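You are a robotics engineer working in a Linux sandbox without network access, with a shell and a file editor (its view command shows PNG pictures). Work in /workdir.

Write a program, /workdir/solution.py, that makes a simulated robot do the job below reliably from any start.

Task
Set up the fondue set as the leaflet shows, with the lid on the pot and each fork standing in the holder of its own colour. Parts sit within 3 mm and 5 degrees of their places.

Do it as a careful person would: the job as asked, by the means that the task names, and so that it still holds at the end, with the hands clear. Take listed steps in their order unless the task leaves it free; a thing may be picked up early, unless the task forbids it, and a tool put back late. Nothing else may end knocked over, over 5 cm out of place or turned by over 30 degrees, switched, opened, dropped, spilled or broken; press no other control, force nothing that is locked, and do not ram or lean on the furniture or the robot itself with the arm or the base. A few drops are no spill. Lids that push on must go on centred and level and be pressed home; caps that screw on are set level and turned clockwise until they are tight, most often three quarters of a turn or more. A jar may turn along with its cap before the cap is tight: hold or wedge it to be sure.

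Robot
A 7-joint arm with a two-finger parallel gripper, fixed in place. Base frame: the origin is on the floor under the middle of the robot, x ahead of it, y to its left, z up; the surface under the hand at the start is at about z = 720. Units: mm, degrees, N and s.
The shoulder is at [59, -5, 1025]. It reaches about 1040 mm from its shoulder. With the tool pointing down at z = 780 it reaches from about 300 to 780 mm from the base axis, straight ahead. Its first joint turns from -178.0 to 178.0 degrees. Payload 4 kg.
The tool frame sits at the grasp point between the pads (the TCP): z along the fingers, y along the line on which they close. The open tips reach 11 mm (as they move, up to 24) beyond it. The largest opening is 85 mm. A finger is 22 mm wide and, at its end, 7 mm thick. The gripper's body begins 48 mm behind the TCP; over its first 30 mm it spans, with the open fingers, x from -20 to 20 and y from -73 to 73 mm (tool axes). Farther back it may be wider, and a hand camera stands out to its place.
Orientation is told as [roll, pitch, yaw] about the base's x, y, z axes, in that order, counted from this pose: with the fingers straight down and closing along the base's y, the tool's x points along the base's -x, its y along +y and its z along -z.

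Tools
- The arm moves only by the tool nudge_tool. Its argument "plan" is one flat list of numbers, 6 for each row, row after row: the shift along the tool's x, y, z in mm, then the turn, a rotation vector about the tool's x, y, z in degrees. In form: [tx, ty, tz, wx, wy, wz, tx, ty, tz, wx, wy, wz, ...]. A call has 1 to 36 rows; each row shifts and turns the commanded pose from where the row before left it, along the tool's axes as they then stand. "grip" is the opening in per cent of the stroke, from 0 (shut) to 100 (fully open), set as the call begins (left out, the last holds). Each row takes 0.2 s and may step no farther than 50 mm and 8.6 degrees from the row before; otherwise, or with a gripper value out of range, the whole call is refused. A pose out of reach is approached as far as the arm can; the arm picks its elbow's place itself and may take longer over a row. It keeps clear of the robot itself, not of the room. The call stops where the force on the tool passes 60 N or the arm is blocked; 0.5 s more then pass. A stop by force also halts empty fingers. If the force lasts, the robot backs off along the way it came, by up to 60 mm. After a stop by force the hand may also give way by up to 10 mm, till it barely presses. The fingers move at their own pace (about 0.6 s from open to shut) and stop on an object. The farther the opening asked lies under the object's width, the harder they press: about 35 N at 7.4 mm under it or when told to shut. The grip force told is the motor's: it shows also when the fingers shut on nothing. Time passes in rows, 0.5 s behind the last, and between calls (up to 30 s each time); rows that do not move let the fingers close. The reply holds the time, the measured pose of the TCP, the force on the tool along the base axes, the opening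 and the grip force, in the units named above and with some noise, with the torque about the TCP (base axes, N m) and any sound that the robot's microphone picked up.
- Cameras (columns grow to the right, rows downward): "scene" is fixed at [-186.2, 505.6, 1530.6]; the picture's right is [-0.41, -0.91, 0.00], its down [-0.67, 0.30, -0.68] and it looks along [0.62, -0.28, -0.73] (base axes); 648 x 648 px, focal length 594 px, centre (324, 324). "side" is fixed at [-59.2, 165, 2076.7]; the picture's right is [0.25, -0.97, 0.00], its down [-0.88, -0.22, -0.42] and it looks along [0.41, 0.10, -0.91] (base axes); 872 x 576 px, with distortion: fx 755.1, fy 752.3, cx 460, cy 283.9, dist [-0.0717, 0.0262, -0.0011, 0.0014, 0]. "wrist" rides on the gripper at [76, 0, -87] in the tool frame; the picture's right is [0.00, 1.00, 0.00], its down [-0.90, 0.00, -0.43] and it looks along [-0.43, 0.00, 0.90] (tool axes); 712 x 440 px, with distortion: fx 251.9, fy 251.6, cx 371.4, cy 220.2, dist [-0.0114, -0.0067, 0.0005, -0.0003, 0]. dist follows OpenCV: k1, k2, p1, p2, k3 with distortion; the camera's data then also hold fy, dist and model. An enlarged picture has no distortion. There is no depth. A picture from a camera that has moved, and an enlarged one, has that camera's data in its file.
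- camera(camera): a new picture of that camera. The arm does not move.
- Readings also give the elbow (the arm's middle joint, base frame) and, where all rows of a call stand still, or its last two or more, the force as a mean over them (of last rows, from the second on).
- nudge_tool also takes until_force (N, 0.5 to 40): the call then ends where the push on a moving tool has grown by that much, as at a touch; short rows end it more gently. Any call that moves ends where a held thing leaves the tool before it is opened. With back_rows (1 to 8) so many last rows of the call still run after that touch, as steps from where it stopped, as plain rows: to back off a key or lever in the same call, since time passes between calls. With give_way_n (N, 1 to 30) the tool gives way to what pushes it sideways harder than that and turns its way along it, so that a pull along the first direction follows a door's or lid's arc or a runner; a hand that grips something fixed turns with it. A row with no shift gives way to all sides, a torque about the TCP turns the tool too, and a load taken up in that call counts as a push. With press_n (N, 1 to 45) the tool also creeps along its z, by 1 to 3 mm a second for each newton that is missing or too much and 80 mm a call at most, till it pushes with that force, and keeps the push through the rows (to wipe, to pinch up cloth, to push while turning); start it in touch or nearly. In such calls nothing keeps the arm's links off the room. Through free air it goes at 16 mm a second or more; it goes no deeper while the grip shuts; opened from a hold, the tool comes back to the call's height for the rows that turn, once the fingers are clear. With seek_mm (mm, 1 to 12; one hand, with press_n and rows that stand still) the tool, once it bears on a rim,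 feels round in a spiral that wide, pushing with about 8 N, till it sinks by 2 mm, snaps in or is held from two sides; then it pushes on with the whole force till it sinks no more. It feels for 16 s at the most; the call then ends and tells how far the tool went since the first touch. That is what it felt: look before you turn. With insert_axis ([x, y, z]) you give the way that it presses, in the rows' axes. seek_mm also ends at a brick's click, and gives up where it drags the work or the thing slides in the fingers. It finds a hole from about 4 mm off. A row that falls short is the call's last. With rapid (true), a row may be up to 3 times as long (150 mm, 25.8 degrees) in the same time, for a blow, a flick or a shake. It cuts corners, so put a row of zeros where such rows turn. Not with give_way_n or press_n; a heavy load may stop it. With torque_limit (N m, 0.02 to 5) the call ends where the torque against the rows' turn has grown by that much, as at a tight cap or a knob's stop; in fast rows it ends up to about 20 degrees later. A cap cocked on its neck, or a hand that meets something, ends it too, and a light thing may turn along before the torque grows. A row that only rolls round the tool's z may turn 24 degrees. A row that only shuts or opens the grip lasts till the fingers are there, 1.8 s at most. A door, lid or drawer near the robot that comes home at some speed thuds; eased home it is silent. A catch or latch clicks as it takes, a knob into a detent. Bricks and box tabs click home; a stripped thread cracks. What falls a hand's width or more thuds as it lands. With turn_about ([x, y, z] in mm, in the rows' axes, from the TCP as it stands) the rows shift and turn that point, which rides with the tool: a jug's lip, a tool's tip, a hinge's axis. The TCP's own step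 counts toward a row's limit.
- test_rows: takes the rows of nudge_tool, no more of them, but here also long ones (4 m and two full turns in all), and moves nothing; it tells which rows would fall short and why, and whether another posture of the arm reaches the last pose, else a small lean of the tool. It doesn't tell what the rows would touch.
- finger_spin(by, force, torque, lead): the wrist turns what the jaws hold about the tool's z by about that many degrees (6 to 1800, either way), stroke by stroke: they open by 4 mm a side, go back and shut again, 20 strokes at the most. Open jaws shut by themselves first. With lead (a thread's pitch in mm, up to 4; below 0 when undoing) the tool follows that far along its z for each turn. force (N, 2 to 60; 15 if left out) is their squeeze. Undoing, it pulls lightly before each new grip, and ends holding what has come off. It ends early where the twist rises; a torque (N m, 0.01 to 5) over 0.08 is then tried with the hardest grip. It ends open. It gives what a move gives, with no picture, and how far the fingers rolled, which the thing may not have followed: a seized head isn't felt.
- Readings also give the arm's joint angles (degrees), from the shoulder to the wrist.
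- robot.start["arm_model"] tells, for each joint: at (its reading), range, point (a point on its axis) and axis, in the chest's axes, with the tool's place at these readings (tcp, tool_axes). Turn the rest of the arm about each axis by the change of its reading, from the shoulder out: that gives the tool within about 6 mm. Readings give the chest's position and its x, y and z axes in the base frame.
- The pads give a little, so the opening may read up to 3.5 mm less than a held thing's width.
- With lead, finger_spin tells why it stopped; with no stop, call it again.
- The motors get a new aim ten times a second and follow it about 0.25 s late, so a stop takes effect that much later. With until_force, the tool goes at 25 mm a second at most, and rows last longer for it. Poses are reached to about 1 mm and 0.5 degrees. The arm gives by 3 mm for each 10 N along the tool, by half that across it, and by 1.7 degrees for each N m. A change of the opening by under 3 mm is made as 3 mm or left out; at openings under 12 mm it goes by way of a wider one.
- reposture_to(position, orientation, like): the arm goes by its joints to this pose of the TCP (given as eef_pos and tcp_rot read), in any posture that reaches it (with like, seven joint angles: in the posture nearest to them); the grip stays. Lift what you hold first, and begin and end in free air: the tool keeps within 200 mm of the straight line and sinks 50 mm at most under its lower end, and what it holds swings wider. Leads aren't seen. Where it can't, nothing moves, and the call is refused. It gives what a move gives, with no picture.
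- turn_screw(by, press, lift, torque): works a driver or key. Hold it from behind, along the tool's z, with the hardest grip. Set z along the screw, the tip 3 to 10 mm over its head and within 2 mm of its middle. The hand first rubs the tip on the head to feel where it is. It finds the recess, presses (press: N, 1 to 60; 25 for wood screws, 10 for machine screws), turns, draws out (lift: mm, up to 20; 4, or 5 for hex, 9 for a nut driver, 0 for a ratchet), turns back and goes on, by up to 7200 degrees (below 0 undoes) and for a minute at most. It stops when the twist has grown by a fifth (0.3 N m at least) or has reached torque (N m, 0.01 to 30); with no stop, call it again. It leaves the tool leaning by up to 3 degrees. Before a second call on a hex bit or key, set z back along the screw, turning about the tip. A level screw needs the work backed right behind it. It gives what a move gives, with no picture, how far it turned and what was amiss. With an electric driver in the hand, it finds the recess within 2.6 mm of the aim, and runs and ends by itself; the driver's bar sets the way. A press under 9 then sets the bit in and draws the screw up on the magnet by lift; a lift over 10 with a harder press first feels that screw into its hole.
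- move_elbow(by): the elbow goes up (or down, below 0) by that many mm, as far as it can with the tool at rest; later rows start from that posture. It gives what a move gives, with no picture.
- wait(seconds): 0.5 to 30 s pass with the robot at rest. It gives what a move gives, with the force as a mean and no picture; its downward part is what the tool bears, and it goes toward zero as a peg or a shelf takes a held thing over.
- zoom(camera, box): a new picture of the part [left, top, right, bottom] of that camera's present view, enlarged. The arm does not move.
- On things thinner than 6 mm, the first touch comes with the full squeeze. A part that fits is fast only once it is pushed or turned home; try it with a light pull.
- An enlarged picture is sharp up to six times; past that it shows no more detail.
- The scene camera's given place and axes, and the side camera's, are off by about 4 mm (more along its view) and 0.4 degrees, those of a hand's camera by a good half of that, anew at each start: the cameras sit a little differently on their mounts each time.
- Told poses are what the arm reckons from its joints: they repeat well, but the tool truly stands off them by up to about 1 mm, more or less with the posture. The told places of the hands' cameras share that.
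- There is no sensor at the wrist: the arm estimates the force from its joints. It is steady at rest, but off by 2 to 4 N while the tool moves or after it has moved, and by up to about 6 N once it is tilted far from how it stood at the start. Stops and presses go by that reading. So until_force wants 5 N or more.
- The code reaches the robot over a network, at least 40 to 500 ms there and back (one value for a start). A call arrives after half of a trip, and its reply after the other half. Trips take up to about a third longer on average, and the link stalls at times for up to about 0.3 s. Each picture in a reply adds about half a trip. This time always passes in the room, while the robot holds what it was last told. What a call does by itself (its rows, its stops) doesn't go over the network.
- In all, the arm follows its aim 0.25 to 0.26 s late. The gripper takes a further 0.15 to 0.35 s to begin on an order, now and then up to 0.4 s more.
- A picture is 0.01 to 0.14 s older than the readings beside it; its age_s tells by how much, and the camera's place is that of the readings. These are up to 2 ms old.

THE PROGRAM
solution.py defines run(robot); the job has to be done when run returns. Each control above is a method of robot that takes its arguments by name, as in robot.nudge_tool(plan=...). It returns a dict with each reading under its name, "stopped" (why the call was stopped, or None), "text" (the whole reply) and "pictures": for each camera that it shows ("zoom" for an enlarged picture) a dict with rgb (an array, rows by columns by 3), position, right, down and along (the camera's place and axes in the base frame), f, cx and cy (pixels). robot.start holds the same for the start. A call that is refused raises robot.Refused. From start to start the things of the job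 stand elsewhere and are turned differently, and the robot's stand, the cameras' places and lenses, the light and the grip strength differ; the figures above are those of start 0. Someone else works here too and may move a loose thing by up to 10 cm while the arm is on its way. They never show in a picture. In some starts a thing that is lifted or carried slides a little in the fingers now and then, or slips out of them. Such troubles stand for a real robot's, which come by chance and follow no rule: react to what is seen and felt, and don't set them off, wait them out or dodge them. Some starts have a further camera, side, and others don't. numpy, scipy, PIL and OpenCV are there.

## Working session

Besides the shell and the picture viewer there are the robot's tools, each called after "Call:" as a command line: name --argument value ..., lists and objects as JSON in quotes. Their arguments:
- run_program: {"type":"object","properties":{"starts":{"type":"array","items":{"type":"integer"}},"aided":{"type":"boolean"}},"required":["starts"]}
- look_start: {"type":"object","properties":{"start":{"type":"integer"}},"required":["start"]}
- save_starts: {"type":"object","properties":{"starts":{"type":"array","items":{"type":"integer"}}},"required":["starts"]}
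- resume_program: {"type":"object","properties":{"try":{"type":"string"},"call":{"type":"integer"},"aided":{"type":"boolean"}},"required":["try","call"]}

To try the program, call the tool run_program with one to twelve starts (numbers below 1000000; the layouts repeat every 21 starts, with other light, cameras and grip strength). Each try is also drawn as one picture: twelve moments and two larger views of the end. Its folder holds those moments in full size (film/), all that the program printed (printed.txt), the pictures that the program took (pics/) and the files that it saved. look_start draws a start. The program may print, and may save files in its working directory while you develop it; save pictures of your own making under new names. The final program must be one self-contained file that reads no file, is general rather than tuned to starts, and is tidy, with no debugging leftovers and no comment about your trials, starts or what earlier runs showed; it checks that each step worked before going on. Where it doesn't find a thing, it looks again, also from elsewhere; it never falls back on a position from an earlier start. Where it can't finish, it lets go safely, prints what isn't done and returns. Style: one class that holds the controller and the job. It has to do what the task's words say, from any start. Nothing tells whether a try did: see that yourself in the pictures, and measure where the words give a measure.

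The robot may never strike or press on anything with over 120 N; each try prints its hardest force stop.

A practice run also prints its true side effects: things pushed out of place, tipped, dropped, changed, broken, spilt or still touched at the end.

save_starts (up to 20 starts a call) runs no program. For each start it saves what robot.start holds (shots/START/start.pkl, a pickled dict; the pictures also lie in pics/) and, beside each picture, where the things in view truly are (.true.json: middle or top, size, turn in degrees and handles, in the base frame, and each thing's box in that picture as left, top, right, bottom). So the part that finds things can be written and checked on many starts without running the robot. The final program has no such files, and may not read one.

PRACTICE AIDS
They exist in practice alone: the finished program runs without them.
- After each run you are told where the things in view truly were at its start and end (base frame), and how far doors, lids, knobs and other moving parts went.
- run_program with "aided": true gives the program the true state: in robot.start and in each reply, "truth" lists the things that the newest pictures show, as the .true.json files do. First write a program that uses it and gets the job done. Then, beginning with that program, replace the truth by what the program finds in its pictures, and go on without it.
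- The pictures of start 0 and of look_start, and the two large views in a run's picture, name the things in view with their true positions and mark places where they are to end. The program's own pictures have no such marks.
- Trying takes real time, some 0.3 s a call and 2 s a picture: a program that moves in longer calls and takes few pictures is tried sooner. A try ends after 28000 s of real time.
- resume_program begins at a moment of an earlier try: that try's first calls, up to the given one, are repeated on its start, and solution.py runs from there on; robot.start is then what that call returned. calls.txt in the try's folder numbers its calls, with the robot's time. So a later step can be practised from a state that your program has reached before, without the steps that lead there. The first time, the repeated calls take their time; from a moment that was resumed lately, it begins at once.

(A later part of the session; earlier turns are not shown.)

```bash
cd /workdir && ls && wc -l src/* && cat src/a_geometry.py src/b_models.py
```

```text
base_ex.py
build.py
cal0.npy
cal0b.npy
dev.py
devhooks.py
e1.py
e2.py
e3.py
e4.py
ev.sh
exp
lg.sh
m1.py
m2.py
m3.py
m4.py
m5.py
m6.py
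m7.py
m8.py
mont.py
ov.py
pics
runs
shots
solution.py
src
src_v1
start0
sub.py
t1.py
t10.py
t11.py
t12.py
t13.py
t14.py
t15.py
t16.py
t17.py
t2.py
t20.py
t21.py
t22.py
t3.py
t4.py
t5.py
t6.py
t7.py
t8.py
t9.py
v
vis.py
  266 src/a_geometry.py
  190 src/b_models.py
  336 src/c_vision.py
  765 src/d_job.py
 1557 total
"""Sets up the fondue set: burner, legs, ring, pot, lid and forks, in the leaflet's order.

Every thing is modelled from a few turned or extruded solids. The models are found in the hand
camera's pictures, fitted to their edges, and also serve to keep the hand clear of the other things.
Poses are 4 x 4 matrices in the robot's base frame; units are mm, degrees and N.
"""
import os, pickle, time  # DEV
from contextlib import suppress
from functools import lru_cache
from types import SimpleNamespace

import cv2
import numpy as np
from numpy.linalg import inv, norm
from scipy.ndimage import label
from scipy.optimize import least_squares, linear_sum_assignment
from scipy.spatial import cKDTree
from scipy.spatial.transform import Rotation

# ---------------------------------------------------------------- poses

UP = np.array([0.0, 0.0, 1.0])


def shift(x=0.0, y=0.0, z=0.0):
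    pose = np.eye(4)
    pose[:3, 3] = x, y, z
    return pose


def turn(axes, degrees):
    pose = np.eye(4)
    pose[:3, :3] = Rotation.from_euler(axes, degrees, degrees=True).as_matrix()
    return pose


def motion(step):
    """The pose of a shift (mm) and a rotation vector (degrees)."""
    pose = shift(*step[:3])
    pose[:3, :3] = Rotation.from_rotvec(step[3:6], degrees=True).as_matrix()
    return pose


def step_of(pose):
    return np.r_[pose[:3, 3], Rotation.from_matrix(pose[:3, :3]).as_rotvec(degrees=True)]


def apply(pose, points):
    return np.asarray(points, float) @ pose[:3, :3].T + pose[:3, 3]


def unit(vectors):
    return vectors / (norm(vectors, axis=-1, keepdims=True) + 1e-12)


def wrap(degrees, period=360.0):
    return (degrees + period / 2) % period - period / 2


def bearing(vector):
    return np.degrees(np.arctan2(vector[1], vector[0]))


def heading(degrees):
    return turn("z", degrees)[:3, 0]


def angle_between(a, b):
    return np.degrees(np.arctan2(norm(np.cross(a, b)), a @ b))


def swing(a, b):
    """The shortest turn that takes direction a to direction b."""
    return motion(np.r_[0, 0, 0, unit(np.cross(a, b)) * angle_between(a, b)])


def tilt_of(pose):
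    return angle_between(pose[:3, 2], UP)


def yaw_of(pose):
    return bearing((swing(pose[:3, 2], UP) @ pose)[:3, 0])


def level(position, yaw=0.0):
    return shift(*position) @ turn("z", yaw)


def raised(pose, height):
    return shift(z=height) @ pose


FINGERS_DOWN = turn("y", 180)


def hand_pose(position, yaw, lean=0.0):
    """The tool pointing down, leaning its fingers toward the camera's side by lean."""
    return level(position, yaw) @ FINGERS_DOWN @ turn("y", lean)


# ---------------------------------------------------------------- solids


def solid(outline, half, frame, tint, seen):
    """An outline turned about z (half is None), or extruded along z by half to either side."""
    corners = np.array(outline, float)
    sides = np.roll(corners, -1, 0) - corners
    if np.sum(corners[:, 0] * sides[:, 1] - corners[:, 1] * sides[:, 0]) < 0:
        return solid(corners[::-1], half, frame, tint, seen)
    body = SimpleNamespace(corners=corners, sides=sides, normals=unit(sides[:, ::-1] * [1, -1]), half=half,
                           frame=np.eye(4) if frame is None else frame, tint=tint, seen=seen)
    skin = skin_of(body)
    body.skin = apply(body.frame, skin)
    body.centre = (body.skin.min(0) + body.skin.max(0)) / 2
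    body.radius = norm(body.skin - body.centre, axis=1).max() + 1
    return body


def lathe(outline, tint=None, frame=None, seen=True):
    return solid(outline, None, frame, tint, seen)


def prism(outline, half, tint=None, frame=None, seen=True):
    return solid(outline, half, frame, tint, seen)


def tube(inner, outer, low, high, tint=None, frame=None, seen=True):
    return lathe([(inner, low), (outer, low), (outer, high), (inner, high)], tint, frame, seen)


def box(xs, ys, zs, tint=None, frame=np.eye(4), seen=True):
    outline = [(xs[0], ys[0]), (xs[1], ys[0]), (xs[1], ys[1]), (xs[0], ys[1])]
    return prism(outline, abs(zs[1] - zs[0]) / 2, tint, frame @ shift(z=np.mean(zs)), seen)


def spread(length, spacing, least=1, most=200):
    count = int(np.clip(np.ceil(length / spacing), least, most))
    return (np.arange(count) + 0.5) / count


def encloses(body, points):
    a, b = body.corners, body.corners + body.sides
    x, y = points[:, :1], points[:, 1:2]
    crossing = a[:, 0] + (y - a[:, 1]) * body.sides[:, 0] / (body.sides[:, 1] + 1e-12)
    return (((a[:, 1] > y) != (b[:, 1] > y)) & (x < crossing)).sum(1) % 2 == 1


def skin_of(body):
    """Points spread over the surface, in the solid's own frame."""
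    spacing = max(3.0, np.ptp(body.corners, axis=0).max() / 40)
    rim = np.vstack([corner + np.outer(np.linspace(0, 1, int(norm(side) / spacing) + 2)[:-1], side)
                     for corner, side in zip(body.corners, body.sides)])
    if body.half is None:
        rounds = [(r, z, 2 * np.pi * spread(2 * np.pi * r, spacing, most=300)) for r, z in rim]
        return np.vstack([np.c_[r * np.cos(a), r * np.sin(a), np.full(len(a), z)] for r, z, a in rounds])
    low, high = body.corners.min(0), body.corners.max(0)
    grid = np.mgrid[low[0] + 1:high[0]:spacing, low[1] + 1:high[1]:spacing].reshape(2, -1).T
    face = grid[encloses(body, grid)]
    layers = [(rim, z) for z in np.linspace(-body.half, body.half, int(2 * body.half / spacing) + 2)]
    return np.vstack([np.c_[flat, np.full(len(flat), z)]
                      for flat, z in layers + [(face, -body.half), (face, body.half)]])


def first_hit(body, eye, rays):
    """How far each ray from the eye runs before it meets the solid, all in the solid's own frame."""
    (x0, y0), (dx, dy) = body.corners.T, body.sides.T
    with np.errstate(divide="ignore", invalid="ignore"):
        if body.half is None:
            flat = np.abs(dy) < 1e-9
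            slope = np.where(flat, 0, dx / dy)
            start, growth = x0 + slope * (eye[2] - y0), slope * rays[:, 2:]
            a = np.sum(rays[:, :2] ** 2, 1)[:, None] - growth ** 2
            b = (rays[:, :2] @ eye[:2])[:, None] - start * growth
            root = np.sqrt(b * b - a * (eye[:2] @ eye[:2] - start ** 2))
            runs = np.where(flat, (y0 - eye[2]) / rays[:, 2:], np.stack([-b - root, -b + root]) / a)
            radius = np.hypot(eye[0] + runs * rays[:, :1], eye[1] + runs * rays[:, 1:2])
            share = np.where(flat, (radius - x0) / dx, (eye[2] + runs * rays[:, 2:] - y0) / dy)
            return np.where((share >= 0) & (share <= 1) & (runs > 0), runs, np.inf).min((0, 2))
        cross = rays[:, :1] * dy - rays[:, 1:2] * dx
        runs = ((x0 - eye[0]) * dy - (y0 - eye[1]) * dx) / cross
        share = ((x0 - eye[0]) * rays[:, 1:2] - (y0 - eye[1]) * rays[:, :1]) / cross
        met = (share >= 0) & (share <= 1) & (runs > 0) & (np.abs(eye[2] + runs * rays[:, 2:]) <= body.half)
        cap = (np.copysign(body.half, eye[2]) - eye[2]) / rays[:, 2]
        capped = (cap > 0) & encloses(body, eye[:2] + cap[:, None] * rays[:, :2])
        return np.minimum(np.where(met, runs, np.inf).min(1), np.where(capped, cap, np.inf))


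def in_sight(points, eye, things):
    """Which points the eye sees past the things, given as (solids, pose)."""
    rays, lengths = unit(points - eye), norm(points - eye, axis=1)
    free = np.ones(len(points), bool)
    for solids, pose in things:
        for body in solids:
            offset = apply(pose, body.centre) - eye
            near = free & (offset @ offset - (rays @ offset) ** 2 < body.radius ** 2)
            if near.any():
                back = inv(pose @ body.frame)
                free[near] = first_hit(body, apply(back, eye), rays[near] @ back[:3, :3].T) > lengths[near] - 0.6
    return free


def edges_of(body, eye):
    """The creases and outlines that the eye may see, as rows of point, direction and whether it is an outline.

    The directions run clockwise round the solid as the eye sees it.
    """
    found = []

    def add(points, direction, one, other, outline=False):
        sight = eye - points
        front = np.sum(sight * one, 1) > 0, np.sum(sight * other, 1) > 0
        outline = outline | (front[0] != front[1])
        crease = front[0] & (np.sum(np.atleast_2d(one * other), 1) < 0.93)
        sense = np.where(np.sum(np.cross(direction, sight) * (one + other), 1) > 0, 1, -1)
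        found.append(np.c_[points, sense[:, None] * direction, outline][outline | crease])

    for corner, side, normal, before in zip(body.corners, body.sides, body.normals, np.roll(body.normals, 1, 0)):
        along = corner + np.outer(spread(norm(side), 2.5, most=30), side)
        if body.half is not None:
            normal, before = np.r_[normal, 0], np.r_[before, 0]
            for sign in (-1, 1):
                add(np.c_[along, np.full(len(along), sign * body.half)], unit(np.r_[side, 0]), normal, sign * UP)
            heights = (2 * spread(2 * body.half, 2.5, most=30) - 1) * body.half
            add(np.r_[corner, 0] + np.outer(heights, UP), UP, normal, before)
            continue
        if corner[0] > 0.5:
            a = 2 * np.pi * spread(2 * np.pi * corner[0], 2.5, 10, 96)
            out = np.c_[np.cos(a), np.sin(a), 0 * a]
            add(corner[0] * out + corner[1] * UP, np.cross(UP, out),
                normal[0] * out + normal[1] * UP, before[0] * out + before[1] * UP)
        if normal[0] > 0.1 and norm(side) > 2.4:
            cosine = (corner[0] + normal[1] / normal[0] * (corner[1] - eye[2])) / (np.hypot(*eye[:2]) + 1e-9)
            for sign in (-1, 1) if abs(cosine) < 1 else ():
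                out = heading(bearing(eye) + sign * np.degrees(np.arccos(cosine)))
                add(np.outer(along[:, 0], out) + np.outer(along[:, 1], UP), unit(side[0] * out + side[1] * UP),
                    out, out, True)
    return np.vstack(found)


def visible_edges(solids, pose, eye, others=()):
    """Points and directions of a thing's edges in sight of the eye, and which of them are outlines."""
    found = []
    for body in solids:
        if body.seen:
            frame = pose @ body.frame
            rows = edges_of(body, apply(inv(frame), eye))
            found.append(np.c_[apply(frame, rows[:, :3]), rows[:, 3:6] @ frame[:3, :3].T, rows[:, 6]])
    rows = np.vstack(found)
    rows = rows[in_sight(rows[:, :3], eye, [(solids, pose), *others])]
    return rows[:, :3], rows[:, 3:6], rows[:, 6]


def visible_tints(solids, pose, eye, others=()):
    """For each tint of a thing, the points of that tint in sight of the eye."""
    found = {}
    for tint in dict.fromkeys(body.tint for body in solids if body.tint):
        points = apply(pose, np.vstack([body.skin for body in solids if body.tint == tint]))
        points = points[::len(points) // 1500 + 1]
        found[tint] = points[in_sight(points, eye, [(solids, pose), *others])]
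    return found


def cloud_of(solids):
    return np.vstack([body.skin for body in solids])


# ---------------------------------------------------------------- the kit and the hand

TABLE = 720.0
UPRIGHT = turn("x", 90)
PLATE_RADIUS, PLATE_TOP = 117.9, 9.2
HOLDER_TOP = 59.0
HOLDERS = [level(102 * heading(a)) for a in (-50, -25, 0, 230, 205, 180)]
SOCKETS = [level(62 * heading(a) + PLATE_TOP * UP, a) for a in (270, 30, 150)]
POCKETS = [shift(0, y, 11) for y in (-52, 0, 52)]
BLOCK_HOLES = [shift(x, y, 46) for x in (-43, 0, 43) for y in (-22, 22)]
FORK_TINTS = ("red", "orange", "yellow", "green", "blue", "white")


def socket(frame, tint, length, width, height):
    walls = [box((s * length, s * (length + 4)), (-width - 4, width + 4), (0, height), tint, frame, False)
             for s in (-1, 1)]
    return walls + [box((-length, length), (s * width, s * (width + 4)), (0, height), tint, frame, False)
                    for s in (-1, 1)]


def fork_solids(tint):
    handle = [(0, 92), (4.1, 92), (6.1, 99.5), (6.55, 140), (6.45, 160), (4.5, 165), (0, 165)]
    return [lathe(handle, tint), tube(0, 2.35, 21, 92), tube(0, 3.1, 0, 23, seen=False)]


SOLIDS = {
    "base": [tube(0, PLATE_RADIUS, 0, PLATE_TOP, "iron"),
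             lathe([(27.4, PLATE_TOP), (31.9, PLATE_TOP), (31.9, 16.2), (29.5, 16.2), (27.4, 14)], "iron"),
             *[lathe([(4, PLATE_TOP), (8.9, PLATE_TOP), (8.9, HOLDER_TOP), (6.55, HOLDER_TOP), (4, 56)], None, at)
               for at in HOLDERS],
             *[wall for at in SOCKETS for wall in socket(at, None, 8.2, 5.2, 18)]],
    "cup": [lathe([(0, 0), (25.5, 0), (27, 1.5), (27, 26.5), (25.5, 27.8), (24, 27.8), (24, 3.5), (0, 3.5)])],
    "tin": [lathe([(0, 0), (20.8, 0), (22.6, 2.6), (22.6, 33.4), (20.8, 36.2), (0, 36.2)]),
            tube(0, 18.35, 36.2, 36.5, "gel")],
    "collar": [lathe([(23, 0), (26.7, 0), (26.7, 9.8), (25, 17.2), (12, 17.2), (12, 13), (23, 13)], "brass"),
               *[tube(0, 2.15, 17.2, 17.3, None, level(18.3 * heading(a))) for a in range(0, 360, 30)]],
    "leg": [prism([(-6.4, 0), (6.4, 0), (8, 2), (8, 20), (13, 32), (23.5, 48), (25.5, 62), (18.5, 76), (18.5, 85),
                   (1.5, 85), (4, 77), (12, 62), (10, 48), (-1.5, 32), (-8, 20), (-8, 2)], 5, "iron", UPRIGHT),
            lathe([(0, 85), (3.5, 85), (3.5, 93.7), (1, 98), (0, 98)], "iron", shift(10))],
    "ring": [lathe([(51.4, 0), (64.5, 0), (64.5, 9.8), (53.6, 9.8), (51.4, 7.6)], "iron"),
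             *[tube(4, 10.3, 0, 10, "iron", level(72 * heading(a))) for a in (30, 150, 270)]],
    "pot": [lathe([(0, 6), (58.5, 6), (63, 12), (65.5, 35), (66, 62), (63, 62), (62.5, 35), (60, 13), (0, 13)]),
            tube(0, 50.5, 0, 6), tube(0, 52, 13, 13.5, "cream", seen=False),
            *[prism([(64, -17.5), (83, -14.5), (86, -11.5), (86, 11.5), (83, 14.5), (64, 17.5)], 3.7, "red",
                    level(49.8 * UP, a)) for a in (0, 180)]],
    "lid": [lathe([(0, 6), (66, 6), (66, 9), (50, 14), (20, 18), (0, 18)], "red"), tube(0, 61, 0, 6),
            lathe([(0, 18), (8, 18), (8, 27), (14.8, 29), (14.8, 37.5), (12.5, 40.6), (0, 40.6)], "iron")],
    "rack": [box((-30, 30), (-75, 75), (0, 10.5), "wood"),
             *[wall for at in POCKETS for wall in socket(at, None, 8.8, 5.8, 14)]],
    "block": [box((-60, 60), (-36, 36), (0, 46), "wood"), *[tube(0, 4.2, 0, 0.1, None, at) for at in BLOCK_HOLES]],
    "leaflet": [box((-210, 210), (0, 25), (0, 1), "paper"), box((-210, 210), (-25, 0), (0, 1), "table", seen=False),
                box((-210, 210), (0, 2), (0, 320), None, turn("x", -22), False)],
    "fork": fork_solids(None),
    **{tint + " fork": fork_solids(tint) for tint in FORK_TINTS},
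}
LEGS = ("first leg", "second leg", "third leg")
SOLIDS.update(dict.fromkeys(LEGS, SOLIDS["leg"]))

# How a thing is looked for on the table: the height of its telling face, and the turn after which it repeats.
FACES = {"base": (PLATE_TOP, 0), "cup": (28, 0), "tin": (36, 0), "collar": (17, 0), "ring": (10, 120),
         "pot": (58, 180), "lid": (9, 0), "rack": (10.5, 180), "block": (46, 180), "leaflet": (1, 360)}

# Hue and its tolerance, range of saturation, and range of brightness against the table's.
TINTS = {"table": (140, 35, 0.14, 0.45, -9, 9), "iron": (0, 180, 0, 0.22, -9, -0.4),
         "paper": (0, 180, 0, 0.12, -0.45, 9), "white": (0, 180, 0, 0.15, -0.8, 9),
         "cream": (-68, 40, 0.06, 0.3, -0.6, 9), "wood": (-58, 25, 0.17, 0.6, -1.3, 9),
         "brass": (-78, 22, 0.3, 9, -9, 9), "gel": (166, 20, 0.3, 9, -9, 9),
         "red": (-2, 19, 0.3, 9, -9, 9), "orange": (-42, 20, 0.3, 9, -9, 9), "yellow": (-82, 19, 0.45, 9, -9, 9),
         "green": (-146, 30, 0.25, 9, -9, 9), "blue": (122, 22, 0.38, 9, -9, 9)}
TABLE_CHROMA = np.array([-0.20, 0.17])

MOUNT = shift(75.6, 0, -87.4) @ turn("zy", [90, -25.5])
SHOULDER = np.array([60.0, 0.0, 1025.0])
UPPER_ARM, FOREARM, WRIST_LENGTH = 420.8, 314.3, 309.5
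FULL_OPENING = 85.0

HAND_BODY = [box((-20, 20), (-42, 42), (-100, -48)), tube(0, 40, -320, -100)]
HAND_FITTINGS = [box((-56, -30), (-18, 18), (-123, -84)), box((38, 80), (-46, 46), (-168, -140)),
                 box((62, 99), (-20, 20), (-117, -82))]


def finger_reach(opening):
    """How far the tips stand beyond the TCP."""
    return np.sqrt(57.15 ** 2 - (opening / 2 - 6.2) ** 2) - 33.15


@lru_cache(maxsize=None)
def hand_solids(opening):
    h, t = opening / 2, finger_reach(opening)
    knuckle = np.array([60 + 0.17 * opening, -68 - 0.29 * opening])
    pad = [(h, t), (h + 7, t), (h + 7, t - 6), (h + 13, t - 8), (h + 13, t - 38), (h, t - 38)]
    link = [(h + 1, t - 38), (h + 14, t - 38), (h + 32, t - 47), knuckle, knuckle - [8, 8], (30, -96), (6, -72)]
    sides = [turn("xz", [90, 90 * sign]) for sign in (-1, 1)]
    return HAND_BODY + [prism(part, half, None, side) for side in sides for part, half in ((pad, 11), (link, 16))]


@lru_cache(maxsize=None)
def hand_cloud(opening):
    points = cloud_of(hand_solids(opening) + HAND_FITTINGS)
    return np.vstack([thinned(points[points[:, 2] > -45], 4.0), thinned(points[points[:, 2] <= -45], 8.0)])


@lru_cache(maxsize=None)
def thing_cloud(kind):
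    return thinned(cloud_of(SOLIDS[kind]), 3.0)


def kind_of(name):
    return name.split()[-1]


def thinned(points, cell):
    return points[np.unique(np.floor(points / cell), axis=0, return_index=True)[1]]


def grasp_of(pose, width, cost=0.0):
    """The tool's pose in a part's frame, the part's width there, and how much this grasp is a makeshift."""
    return SimpleNamespace(pose=pose, width=width, cost=cost)


def pinch(point, yaw, lean, width, cost=0.0, frame=np.eye(4)):
    """A grasp with the lowest corner of the fingertips at the height of the point."""
    tips = np.array(point) + 11 * abs(np.sin(np.radians(lean))) * UP
    return grasp_of(frame @ hand_pose(tips, yaw, lean) @ shift(z=-finger_reach(width)), width, cost)


def across(tips, width, leans=(0, 12, 24, -12)):
    return [pinch(tips * UP, yaw, lean, width) for yaw in range(0, 360, 15) for lean in leans]


def by_wall(radius, tips, width, angles, leans, cost=0.0):
    return [pinch(radius * heading(a) + tips * UP, a + side, lean, width, cost)
            for a in angles for side in (-90, 90) for lean in leans]


def lying(height, frame):
    """A part's pose on its side, with its top toward -x and the origin of the frame at that height."""
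    return shift(z=height) @ turn("y", -90) @ inv(frame)


def askew(rest, places, tips, width, leans, cost=0.0):
    """Grasps of a lying part that lean toward its top, so that the hand can set it upright."""
    return [pinch([x + min(lean / 4, 7.5), 0, tips], yaw, sign * lean, width, cost, inv(rest))
            for x in places for yaw, sign in ((0, -1), (180, 1)) for lean in leans]


def handling(grasps, margin, standoff, depth, spin):
    """How a part is handled: its grasps, how much wider the fingers open for them and from how far they
    approach, how deep the part goes into its seat, and the turn after which it fits the seat again.
    """
    return SimpleNamespace(grasps=grasps, margin=margin, standoff=standoff, depth=depth, spin=spin)


# The poses in which a part may lie after a fall, and the height of its outline there.
FALLEN = {"cup": [(lying(27, shift(z=17)), 27)], "tin": [(lying(22.6, shift(z=31)), 22.6)],
          "leg": [(lying(height, shift(17.75, 0, 55) @ turn("zy", [side, pitch])), face) for side, pitch, height, face in
                  ((-90, 8, 5, 10), (90, 8, 5, 10), (0, 8, 20.4, 21), (180, 15, 7.4, 19))],
          "fork": [(lying(6.5, shift(z=135)), 6.5)]}

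def leg_grasps():
    """By the top, best with the camera inside the bow, where it sees the foot; a lying leg by its middle or an end."""
    grasps = [grasp_of(hand_pose([12, 0, 84], 0, -lean), 10) for lean in (0, 10, 20, 30)]
    grasps += [grasp_of(hand_pose([12, 0, 84], 180, lean), 10, 45) for lean in (0, 20, 30)]
    leans = (-30, -15, 0, 25, 35, 45, 55)
    for (flat, _), (on_edge, _), side in zip(FALLEN["leg"][:2], FALLEN["leg"][2:], (-90, 90)):
        grasps += askew(flat, [0], 1.5, 14, leans) + askew(lying(5, level(11 * UP, side)), [0], 1.5, 16, leans[:5], 10)
        grasps += askew(on_edge, [0], 3, 10, leans) + askew(on_edge, [-25, 40], 3, 10, leans, 10)
    return grasps


HANDLING = {
    "cup": handling(across(11, 54) + askew(FALLEN["cup"][0][0], [-3], 17, 54, (0, 35, 45, 55)), 22, 45, 7, 15),
    "tin": handling(across(26.5, 45) + askew(FALLEN["tin"][0][0], [-11], 13, 45, (0, 45, 55)), 24, 40, 25, 15),
    "collar": handling(across(2.5, 53), 22, 45, 13, 30),
    "leg": handling(leg_grasps(), 18, 55, 18, 360),
    "ring": handling(by_wall(66.2, 1.3, 32, (30, 150, 270), (-12, 0, 12))
                     + by_wall(58, 1.3, 14, (90, 210, 330), (-12, 0, 12), 40), 20, 45, 13, 120),
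    "pot": handling(by_wall(64.3, 31, 5, [*range(40, 141, 10), *range(220, 321, 10)], (-24, -12, 0, 12, 24)),
                    25, 60, 6, 180),
    "lid": handling(across(22, 30), 26, 45, 6, 15),
    "fork": handling(across(128, 13, [0]) + askew(FALLEN["fork"][0][0], [0, -18, 18], 1.2, 13, (0, 22, 34, 46))
                     + askew(FALLEN["fork"][0][0], [60, 80, 100], 1.2, 5, (0, -25, -45), 10), 15, 60, 50, 15),
}

# What centres each part, and the part's pose from there, its height counted from the table.
SEATS = {"cup": ("base", shift(z=PLATE_TOP)), "tin": ("cup", shift(z=12.7)), "collar": ("tin", shift(z=36.5)),
         **{name: ("base", at) for name, at in zip(LEGS, SOCKETS[1:] + SOCKETS[:1])},
         "ring": ("base", shift(z=94.2)), "pot": ("ring", level(98.2 * UP, 90)), "lid": ("pot", shift(z=154.2))}
```

```bash
cd /workdir && cat src/c_vision.py
```

```text
# ---------------------------------------------------------------- pictures

SWELL = 0.12
SURE, FAINT = 0.4, 0.28


def view_of(picture, camera, hand=()):
    """A picture with the pose of its camera, and the hand where that may hide things."""
    rgb = picture["rgb"].astype(np.float32)
    tones = cv2.GaussianBlur(np.sqrt(rgb + 8), (0, 0), 0.7)
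    grain = np.median(norm(tones[::3, 2:] - tones[::3, :-2], axis=2))
    logs = np.log(cv2.GaussianBlur(rgb, (0, 0), 1.0) + 6)
    colour = np.dstack([logs[..., 0] - logs[..., 1], logs[..., 2] - logs[..., 1], logs.mean(2)])
    return SimpleNamespace(camera=camera, hand=list(hand), tones=tones, colour=colour, grain=max(grain, 0.04),
                           heeded=np.ones(rgb.shape[:2], np.float32),
                           rgb=picture["rgb"],  # DEV
                           **lens_of(picture))


def lens_of(picture):
    return dict(focal=np.array([picture["f"], picture.get("fy", picture["f"])]),
                centre=np.array([picture["cx"], picture["cy"]]) - 0.5,
                dist=picture.get("dist", np.zeros(5)), size=np.array(picture["rgb"].shape[1::-1]))


def told_camera(picture):
    pose = shift(*picture["position"])
    pose[:3, :3] = Rotation.from_matrix(np.c_[picture["right"], picture["down"], picture["along"]]).as_matrix()
    return pose


def project(view, points):
    """The pixels of the points, and which of them lie in the picture."""
    local = apply(inv(view.camera), points)
    depth = np.maximum(local[..., 2], 1.0)
    x, y = local[..., 0] / depth, local[..., 1] / depth
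    k1, k2, p1, p2, k3 = view.dist
    r = np.minimum(x * x + y * y, 3.0)
    gain = 1 + r * (k1 + r * (k2 + r * k3))
    pixels = view.centre + view.focal * np.stack([x * gain + 2 * p1 * x * y + p2 * (r + 2 * x * x),
                                                  y * gain + 2 * p2 * x * y + p1 * (r + 2 * y * y)], -1)
    return pixels, (local[..., 2] > 1) & np.all((pixels > 1) & (pixels < view.size - 2), -1)


def sample(image, pixels):
    grid = pixels.astype(np.float32)
    values = cv2.remap(image, grid if grid.ndim == 3 else grid[None], None, cv2.INTER_LINEAR,
                       borderMode=cv2.BORDER_REPLICATE)
    return values if grid.ndim == 3 else values[0]


def has_tint(colour, tint):
    hue, tolerance, pale, deep, dark, bright = TINTS[tint]
    a, b, light = np.moveaxis(colour, -1, 0)
    saturation = np.hypot(a, b)
    return ((np.abs(wrap(np.degrees(np.arctan2(b, a)) - hue)) <= tolerance)
            & (saturation >= pale) & (saturation <= deep) & (light >= dark) & (light <= bright))


def table_colour(view):
    """The table is the bluest large surface in a wide view."""
    colour = cv2.blur(view.colour, (9, 9))[::4, ::4].reshape(-1, 3)
    blueness = colour[:, 1] - colour[:, 0]
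    return np.median(colour[blueness > np.percentile(blueness, 92) - 0.12], 0)


def balance(view, table):
    """Takes the colour cast out of a view, and counts its brightness from the table's."""
    view.colour -= np.r_[table[:2] - TABLE_CHROMA, table[2]].astype(np.float32)
    thin = view.colour[::4, ::4]
    lights = thin[has_tint(thin, "table"), 2]
    if len(lights) > 0.08 * thin[..., 2].size:
        view.colour[..., 2] -= np.percentile(lights, 60)
    return view


def apart_from(view, things):
    """The view without the edges that the known things account for."""
    heeded, eye = np.ones_like(view.heeded), view.camera[:3, 3]
    for solids, pose in things:
        points, directions, _ = visible_edges(solids, pose, eye)
        ends, inside = project(view, points[:, None] + directions[:, None] * [[-3], [3]])
        breadth = int(2 + 2 * view.focal[0] / norm(pose[:3, 3] - eye))
        cv2.polylines(heeded, list(np.round(ends[inside.any(1)]).astype(np.int32)), False, 0, breadth)
    return SimpleNamespace(**{**vars(view), "heeded": heeded})


def colours_at(points, views, things):
    """The colours that the views show at those of the points that are in sight."""
    found = [np.zeros((0, 3))]
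    for view in views:
        pixels, inside = project(view, points)
        inside &= in_sight(points, view.camera[:3, 3], [*things, *view.hand])
        if inside.any():
            found.append(sample(view.colour, pixels[inside]))
    return np.vstack(found)


def tint_share(kind, pose, views, others=()):
    """The share of a thing's tinted surface that the views show in that tint."""
    matches = []
    for tint in dict.fromkeys(body.tint for body in SOLIDS[kind] if body.tint):
        points = apply(pose, cloud_of([body for body in SOLIDS[kind] if body.tint == tint]))
        colours = colours_at(points[::len(points) // 1500 + 1], views, [(SOLIDS[kind], pose), *others])
        matches.extend(has_tint(colours, tint))
    return float(np.mean(matches)) if matches else 1.0


def flat_maps(views, grid, tints):
    """Edge directions and tints on a level grid, as the mean of the views that show each cell."""
    maps, count = np.zeros((2 + len(tints), *grid.shape[:2]), np.float32), np.zeros(grid.shape[:2], np.float32)
    for view in views:
        pixels, shown = project(view, grid)
        coarse = grid[::4, ::4]
        free = in_sight(coarse.reshape(-1, 3), view.camera[:3, 3], view.hand).reshape(coarse.shape[:2])
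        free = cv2.erode(free.astype(np.uint8), np.ones((3, 3), np.uint8))
        shown &= cv2.resize(free, grid.shape[1::-1], interpolation=cv2.INTER_NEAREST) > 0
        tones, colour = sample(view.tones, pixels), sample(view.colour, pixels)
        gx, gy = cv2.Sobel(tones, cv2.CV_32F, 1, 0) / 4, cv2.Sobel(tones, cv2.CV_32F, 0, 1) / 4
        energy = (np.sum(gx * gx + gy * gy, 2) + 0.8) / np.maximum(sample(view.heeded, pixels), 1e-3)
        layers = [np.sum(gy * gy - gx * gx, 2) / energy, -2 * np.sum(gx * gy, 2) / energy]
        maps += shown * np.array(layers + [has_tint(colour, tint) for tint in tints], np.float32)
        count += shown
    return maps / np.maximum(count, 1)


def search(kind, rest, face, period, views, centre, reach, cell=2.0):
    """The likeliest places of a thing that lies as rest says, its telling face at the height face.

    Returns (score, pose) pairs, the best first.
    """
    solids, eye = SOLIDS[kind], np.array([0.3, 0.2, 1e5])
    points, directions, _ = visible_edges(solids, rest, eye)
    on_face = (np.abs(points[:, 2] - face) < 7) & (np.abs(directions[:, 2]) < 0.5)
    points, directions = points[on_face], directions[on_face]
    tints = visible_tints(solids, rest, eye)
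    steps = np.arange(-reach, reach, cell)
    grid = np.dstack([*np.meshgrid(centre[0] + steps, centre[1] + steps), np.full((len(steps),) * 2, face)])
    maps = flat_maps(views, grid, tints)
    span = norm(points[:, :2], axis=1).max()
    half = int(max(norm(p[:, :2], axis=1).max(initial=0) for p in [points, *tints.values()]) / cell) + 2

    def response(layer, where, values):
        kernel = np.zeros((2 * half + 1,) * 2, np.float32)
        cells = np.round(where[:, :2] / cell).astype(int) + half
        np.add.at(kernel, (cells[:, 1], cells[:, 0]), values / max(len(where), 1))
        return cv2.filter2D(layer, -1, kernel, borderType=cv2.BORDER_CONSTANT)

    best, best_yaw = np.full(grid.shape[:2], -1.0), np.zeros(grid.shape[:2])
    for yaw in np.arange(0, period, max(3.0, np.degrees(2.5 * cell / span))) if period else [0.0]:
        spin = turn("z", yaw)
        doubled = 2 * np.radians(bearing(directions.T) + yaw)
        score = sum(response(layer, apply(spin, points), part(doubled)) for layer, part in zip(maps, (np.cos, np.sin)))
        shares = [response(layer, apply(spin, where), 1.0) for layer, where in zip(maps[2:], tints.values())]
        score = score * (0.15 + 0.85 * np.mean(shares, 0)) if shares else score
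        best_yaw[score > best] = yaw
        best = np.maximum(best, score)
    found = []
    for _ in range(6):
        row, column = np.unravel_index(best.argmax(), best.shape)
        found.append((best[row, column], level([*grid[row, column, :2], 0], best_yaw[row, column]) @ rest))
        cv2.circle(best, (int(column), int(row)), int(min(span, 40) / cell), -1.0, -1)
    return found


def rods(tint, views, things, centre, reach, cell=4.0):
    """Poses along the rods of that tint that the views show round the centre, apart from the known things."""
    steps = np.arange(-reach, reach, cell)
    grid = centre + np.stack(np.meshgrid(steps, steps, np.arange(cell / 2, 200, cell)), -1)
    votes = []
    for view in views:
        verdict = np.where(has_tint(view.colour, tint), 1, -2).astype(np.float32)
        for solids, pose in [*things, *view.hand]:
            for body in solids:
                pixels, inside = project(view, apply(pose, body.skin))
                if body.tint in (tint, None) and inside.any():
                    cv2.fillConvexPoly(verdict, cv2.convexHull(np.round(pixels[inside]).astype(np.int32)), 0)
        pixels, shown = project(view, grid.reshape(len(steps), -1, 3))
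        votes.append((sample(verdict, pixels) * shown).reshape(grid.shape[:3]))
    labels = label(np.sum(votes, 0) > 1.7, np.ones((3, 3, 3)))[0]
    found = []
    for number in 1 + np.argsort(-np.bincount(labels.ravel())[1:])[:12]:
        points = grid[labels == number]
        middle = points.mean(0)
        axis = np.linalg.svd(points - middle, full_matrices=False)[2][0]
        if 35 < np.ptp(points @ axis) < 120:
            found += [shift(*middle) @ swing(UP, sign * axis) for sign in (-1, 1)]
    return found[:8]


def trace(kind, pose, view, others, reach):
    """Looks across each visible edge of a thing for the edges in the picture, up to reach mm to either side.

    Returns rows of point, direction of the search, whether it is an outline, weight, pixel size, six offsets and
    their six strengths.
    """
    eye = view.camera[:3, 3]
    points, directions, outline = visible_edges(SOLIDS[kind], pose, eye, [*others, *view.hand])
    across = np.cross(unit(points - eye), directions)
    keep = project(view, points)[1] & (norm(across, axis=1) > 0.15)
    if keep.sum() < 6:
        return np.zeros((0, 21))
    edges = np.c_[points, unit(across), outline][keep]
    weights = evened(edges, ((0.6 + 0.4 * outline) * norm(across, axis=1))[keep])
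    points, across = edges[:, :3], edges[:, 3:6]
    pixel = np.median(apply(inv(view.camera), points)[:, 2]) / view.focal[0]
    count = int(reach / pixel) + 5
    offsets = np.arange(-count, count + 1) * pixel
    line = points[:, None] + offsets[:, None] * across[:, None]
    along = 1.5 * pixel * np.cross(across, unit(points - eye))[:, None]
    middle, shown = project(view, line)
    beside = project(view, line + along)[0] - middle
    tones = [sample(view.tones, middle + k * beside) for k in (-1, 0, 1)]
    mean = sum(tones) / 3
    slope = norm(mean[:, 2:] - mean[:, :-2], axis=2) * shown[:, 1:-1]
    oblique = norm(tones[2] - tones[0], axis=2)[:, 2:-2] / 1.5
    before, peak, after = slope[:, :-2], slope[:, 1:-1], slope[:, 2:]
    excess = np.maximum(peak - 0.7 * oblique - 2 * view.grain, 0) * ((peak > before) & (peak >= after))
    excess *= sample(view.heeded, middle[:, 2:-2])
    curvature = np.minimum(before - 2 * peak + after, -1e-6)
    places = offsets[2:-2] + pixel * np.clip((before - after) / (2 * curvature), -1, 1)
    top = np.argsort(-excess, 1)[:, :6]
    strengths = np.take_along_axis(excess / (excess + 0.35), top, 1)
    return np.c_[edges, weights, np.full(len(points), pixel), np.take_along_axis(places, top, 1), strengths]


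def levers(rows, frame):
    """How far each traced edge goes across itself for a unit step (mm, degree) along or about the frame's axes,
    and for each mm by which the thing looks stouter than it is.
    """
    across = rows[:, 3:6]
    turns = np.radians(np.cross(rows[:, :3] - frame[:3, 3], across))
    return np.c_[across @ frame[:3, :3], turns @ frame[:3, :3], rows[:, 6]]


def evened(edges, weights):
    """Gives more weight to the few edges that alone tell of some motion, such as the ends of a long thing."""
    arms = levers(edges, shift(*edges[:, :3].mean(0)))[:, :6]
    pull = np.sum(arms @ inv(arms.T * weights @ arms / weights.sum() + 0.01 * np.eye(6)) * arms, 1)
    return weights * np.clip(pull / np.average(pull, weights=weights), 0.5, 6)


def agreement(rows, moved, blur):
    """For each edge, moved across by moved: how well the picture bears it out, and where it shows it."""
    gaps = rows[:, 9:15] - moved[:, None]
    votes = rows[:, 15:] * np.exp(-0.5 * (gaps / np.maximum(blur, 0.8 * rows[:, 8:9])) ** 2)
    best = votes.argmax(1)[:, None]
    return np.take_along_axis(votes, best, 1)[:, 0], np.take_along_axis(rows[:, 9:15], best, 1)[:, 0]


def scatter_step(rows, arms, so_far, reach, blur):
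    """The step, in units of the prior's spread, that best lays the edges on the picture's: by random search."""
    rows, arms = rows[::len(rows) // 500 + 1], arms[::len(rows) // 500 + 1]
    cell, size = max(blur / 6, 0.15), len(so_far)
    table = np.array([sum(agreement(rows, np.full(len(rows), s), b)[0] for b in (blur, max(blur / 4, 0.35)))
                      for s in np.arange(-reach, reach, cell)]).T
    table = np.pad(table * (rows[:, 7] / rows[:, 7].sum())[:, None], ((0, 0), (1, 1))).astype(np.float32)
    shape = np.linalg.cholesky(inv(np.eye(size) + arms.T @ arms / len(arms) / (0.4 * reach) ** 2))
    random, steps = np.random.default_rng(0), np.zeros((1, size))
    for width, kept in ((1.2, 80), (0.4, 50), (0.2, 25), (0.1, 1)):
        tries = steps[random.integers(len(steps), size=1500)] + width * random.normal(size=(1500, size)) @ shape.T
        steps = np.vstack([steps, tries])
        cells = np.clip(((steps @ arms.T + reach) / cell + 1.5).astype(int), 0, table.shape[1] - 1)
        score = 60 * table[np.arange(len(rows)), cells].sum(1) - 0.5 * np.sum((so_far + steps) ** 2, 1)
        steps = steps[np.argsort(-score)[:kept]]
    return steps[0]


def settle_step(rows, arms, so_far, blur):
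    """The same by reweighted least squares, for a model that already lies close."""
    step = np.zeros(len(so_far))
    trust = min(1.0, 100 / rows[:, 7].sum()) / 0.2 ** 2
    for _ in range(10):
        votes, places = agreement(rows, arms @ step, blur)
        weighted = arms.T * (trust * votes * rows[:, 7])
        step = np.linalg.solve(weighted @ arms + np.eye(len(step)), weighted @ places - so_far)
    return step


def fit(kind, guess, views, slack, others=(), frame=None, reach=6.0):
    """Fits a thing to the edges in the views. It may stand off the guess by about slack along and about the
    frame's axes. Returns its pose, and the share of its edges that the pictures bear out.
    """
    frame, slack = guess if frame is None else frame, np.r_[slack, SWELL]
    total, pose, support = np.zeros(7), guess, 0.0
    rounds = [(reach, reach / 6), (reach / 2, reach / 12)] if reach > 3 else []
    for span, blur in rounds + [(2.0, 0.35), (1.2, None), (1.0, None)]:
        rows = np.vstack([trace(kind, pose, view, others, span) for view in views])
        if len(rows) < 12:
            return guess, 0.0
        arms = levers(rows, shift(*frame[:3, :3] @ (total * slack)[:3]) @ frame) * slack
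        total[6] = 0
        step = scatter_step(rows, arms, total, span, blur) if blur else settle_step(rows, arms, total, 0.3)
        total = total + step
        pose = frame @ motion(total * slack) @ inv(frame) @ guess
        support = np.average(agreement(rows, arms @ step, 0.35)[0], weights=rows[:, 7])
    fit.swell = total[6] * SWELL  # DEV
    return pose, support


def fit_held(kind, guess, views):
    """Fits a thing in the fingers: where it was gripped, unless the views speak for its having slid or swung."""
    tool = views[0].tool
    frame = tool @ turn("y", np.degrees(np.arctan2(-tool[2, 0], -tool[2, 2])))
    pose, support = fit(kind, guess, views, [0.2, 0.6, 0.3, 1, 0.3, 0.6], (), frame, 4)
    options = [(support + 0.06, pose, support)]
    for drop in range(-8, 33, 8):
        pose, support = fit(kind, shift(*frame[:3, 2] * drop) @ guess, views, [0.6, 0.6, 3, 2, 5, 1], (), frame, 14)
        options.append((support, pose, support))
    fit_held.scores = np.array([o[2] for o in options])  # DEV
    return max(options, key=lambda option: option[0])[1:]


def calibrate(kind, sightings):
    """The turn and shift of the camera on its mount that make all sightings of a level thing agree.

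    A sighting is a camera's pose and the thing's pose as that camera sees it. Returns the camera's
    correction, the thing's pose and what is left of their disagreement in mm.
    """
    points = thing_cloud(kind)[::40]
    first = sightings[0][1]
    start = level(first[:3, 3], yaw_of(first))

    def misses(values):
        correction, pose = motion(values[:6]), start @ motion(values[6:])
        found = [values[:6] / [3, 3, 3, 0.4, 0.4, 0.4], values[9:11] / 0.05, [(pose[2, 3] - TABLE) / 0.4]]
        for camera, seen in sightings:
            wanted, local = apply(inv(camera) @ seen, points), apply(inv(camera @ correction) @ pose, points)
            found.append((local[:, :2] * wanted[:, 2:] / local[:, 2:] - wanted[:, :2]).ravel() * 8 / len(points) ** 0.5)
        return np.concatenate(found)

    result = least_squares(misses, np.zeros(12))
    left = np.sqrt(np.sum(result.fun[9:] ** 2) / len(sightings)) / 8
    return motion(result.x[:6]), start @ motion(result.x[6:]), left
```

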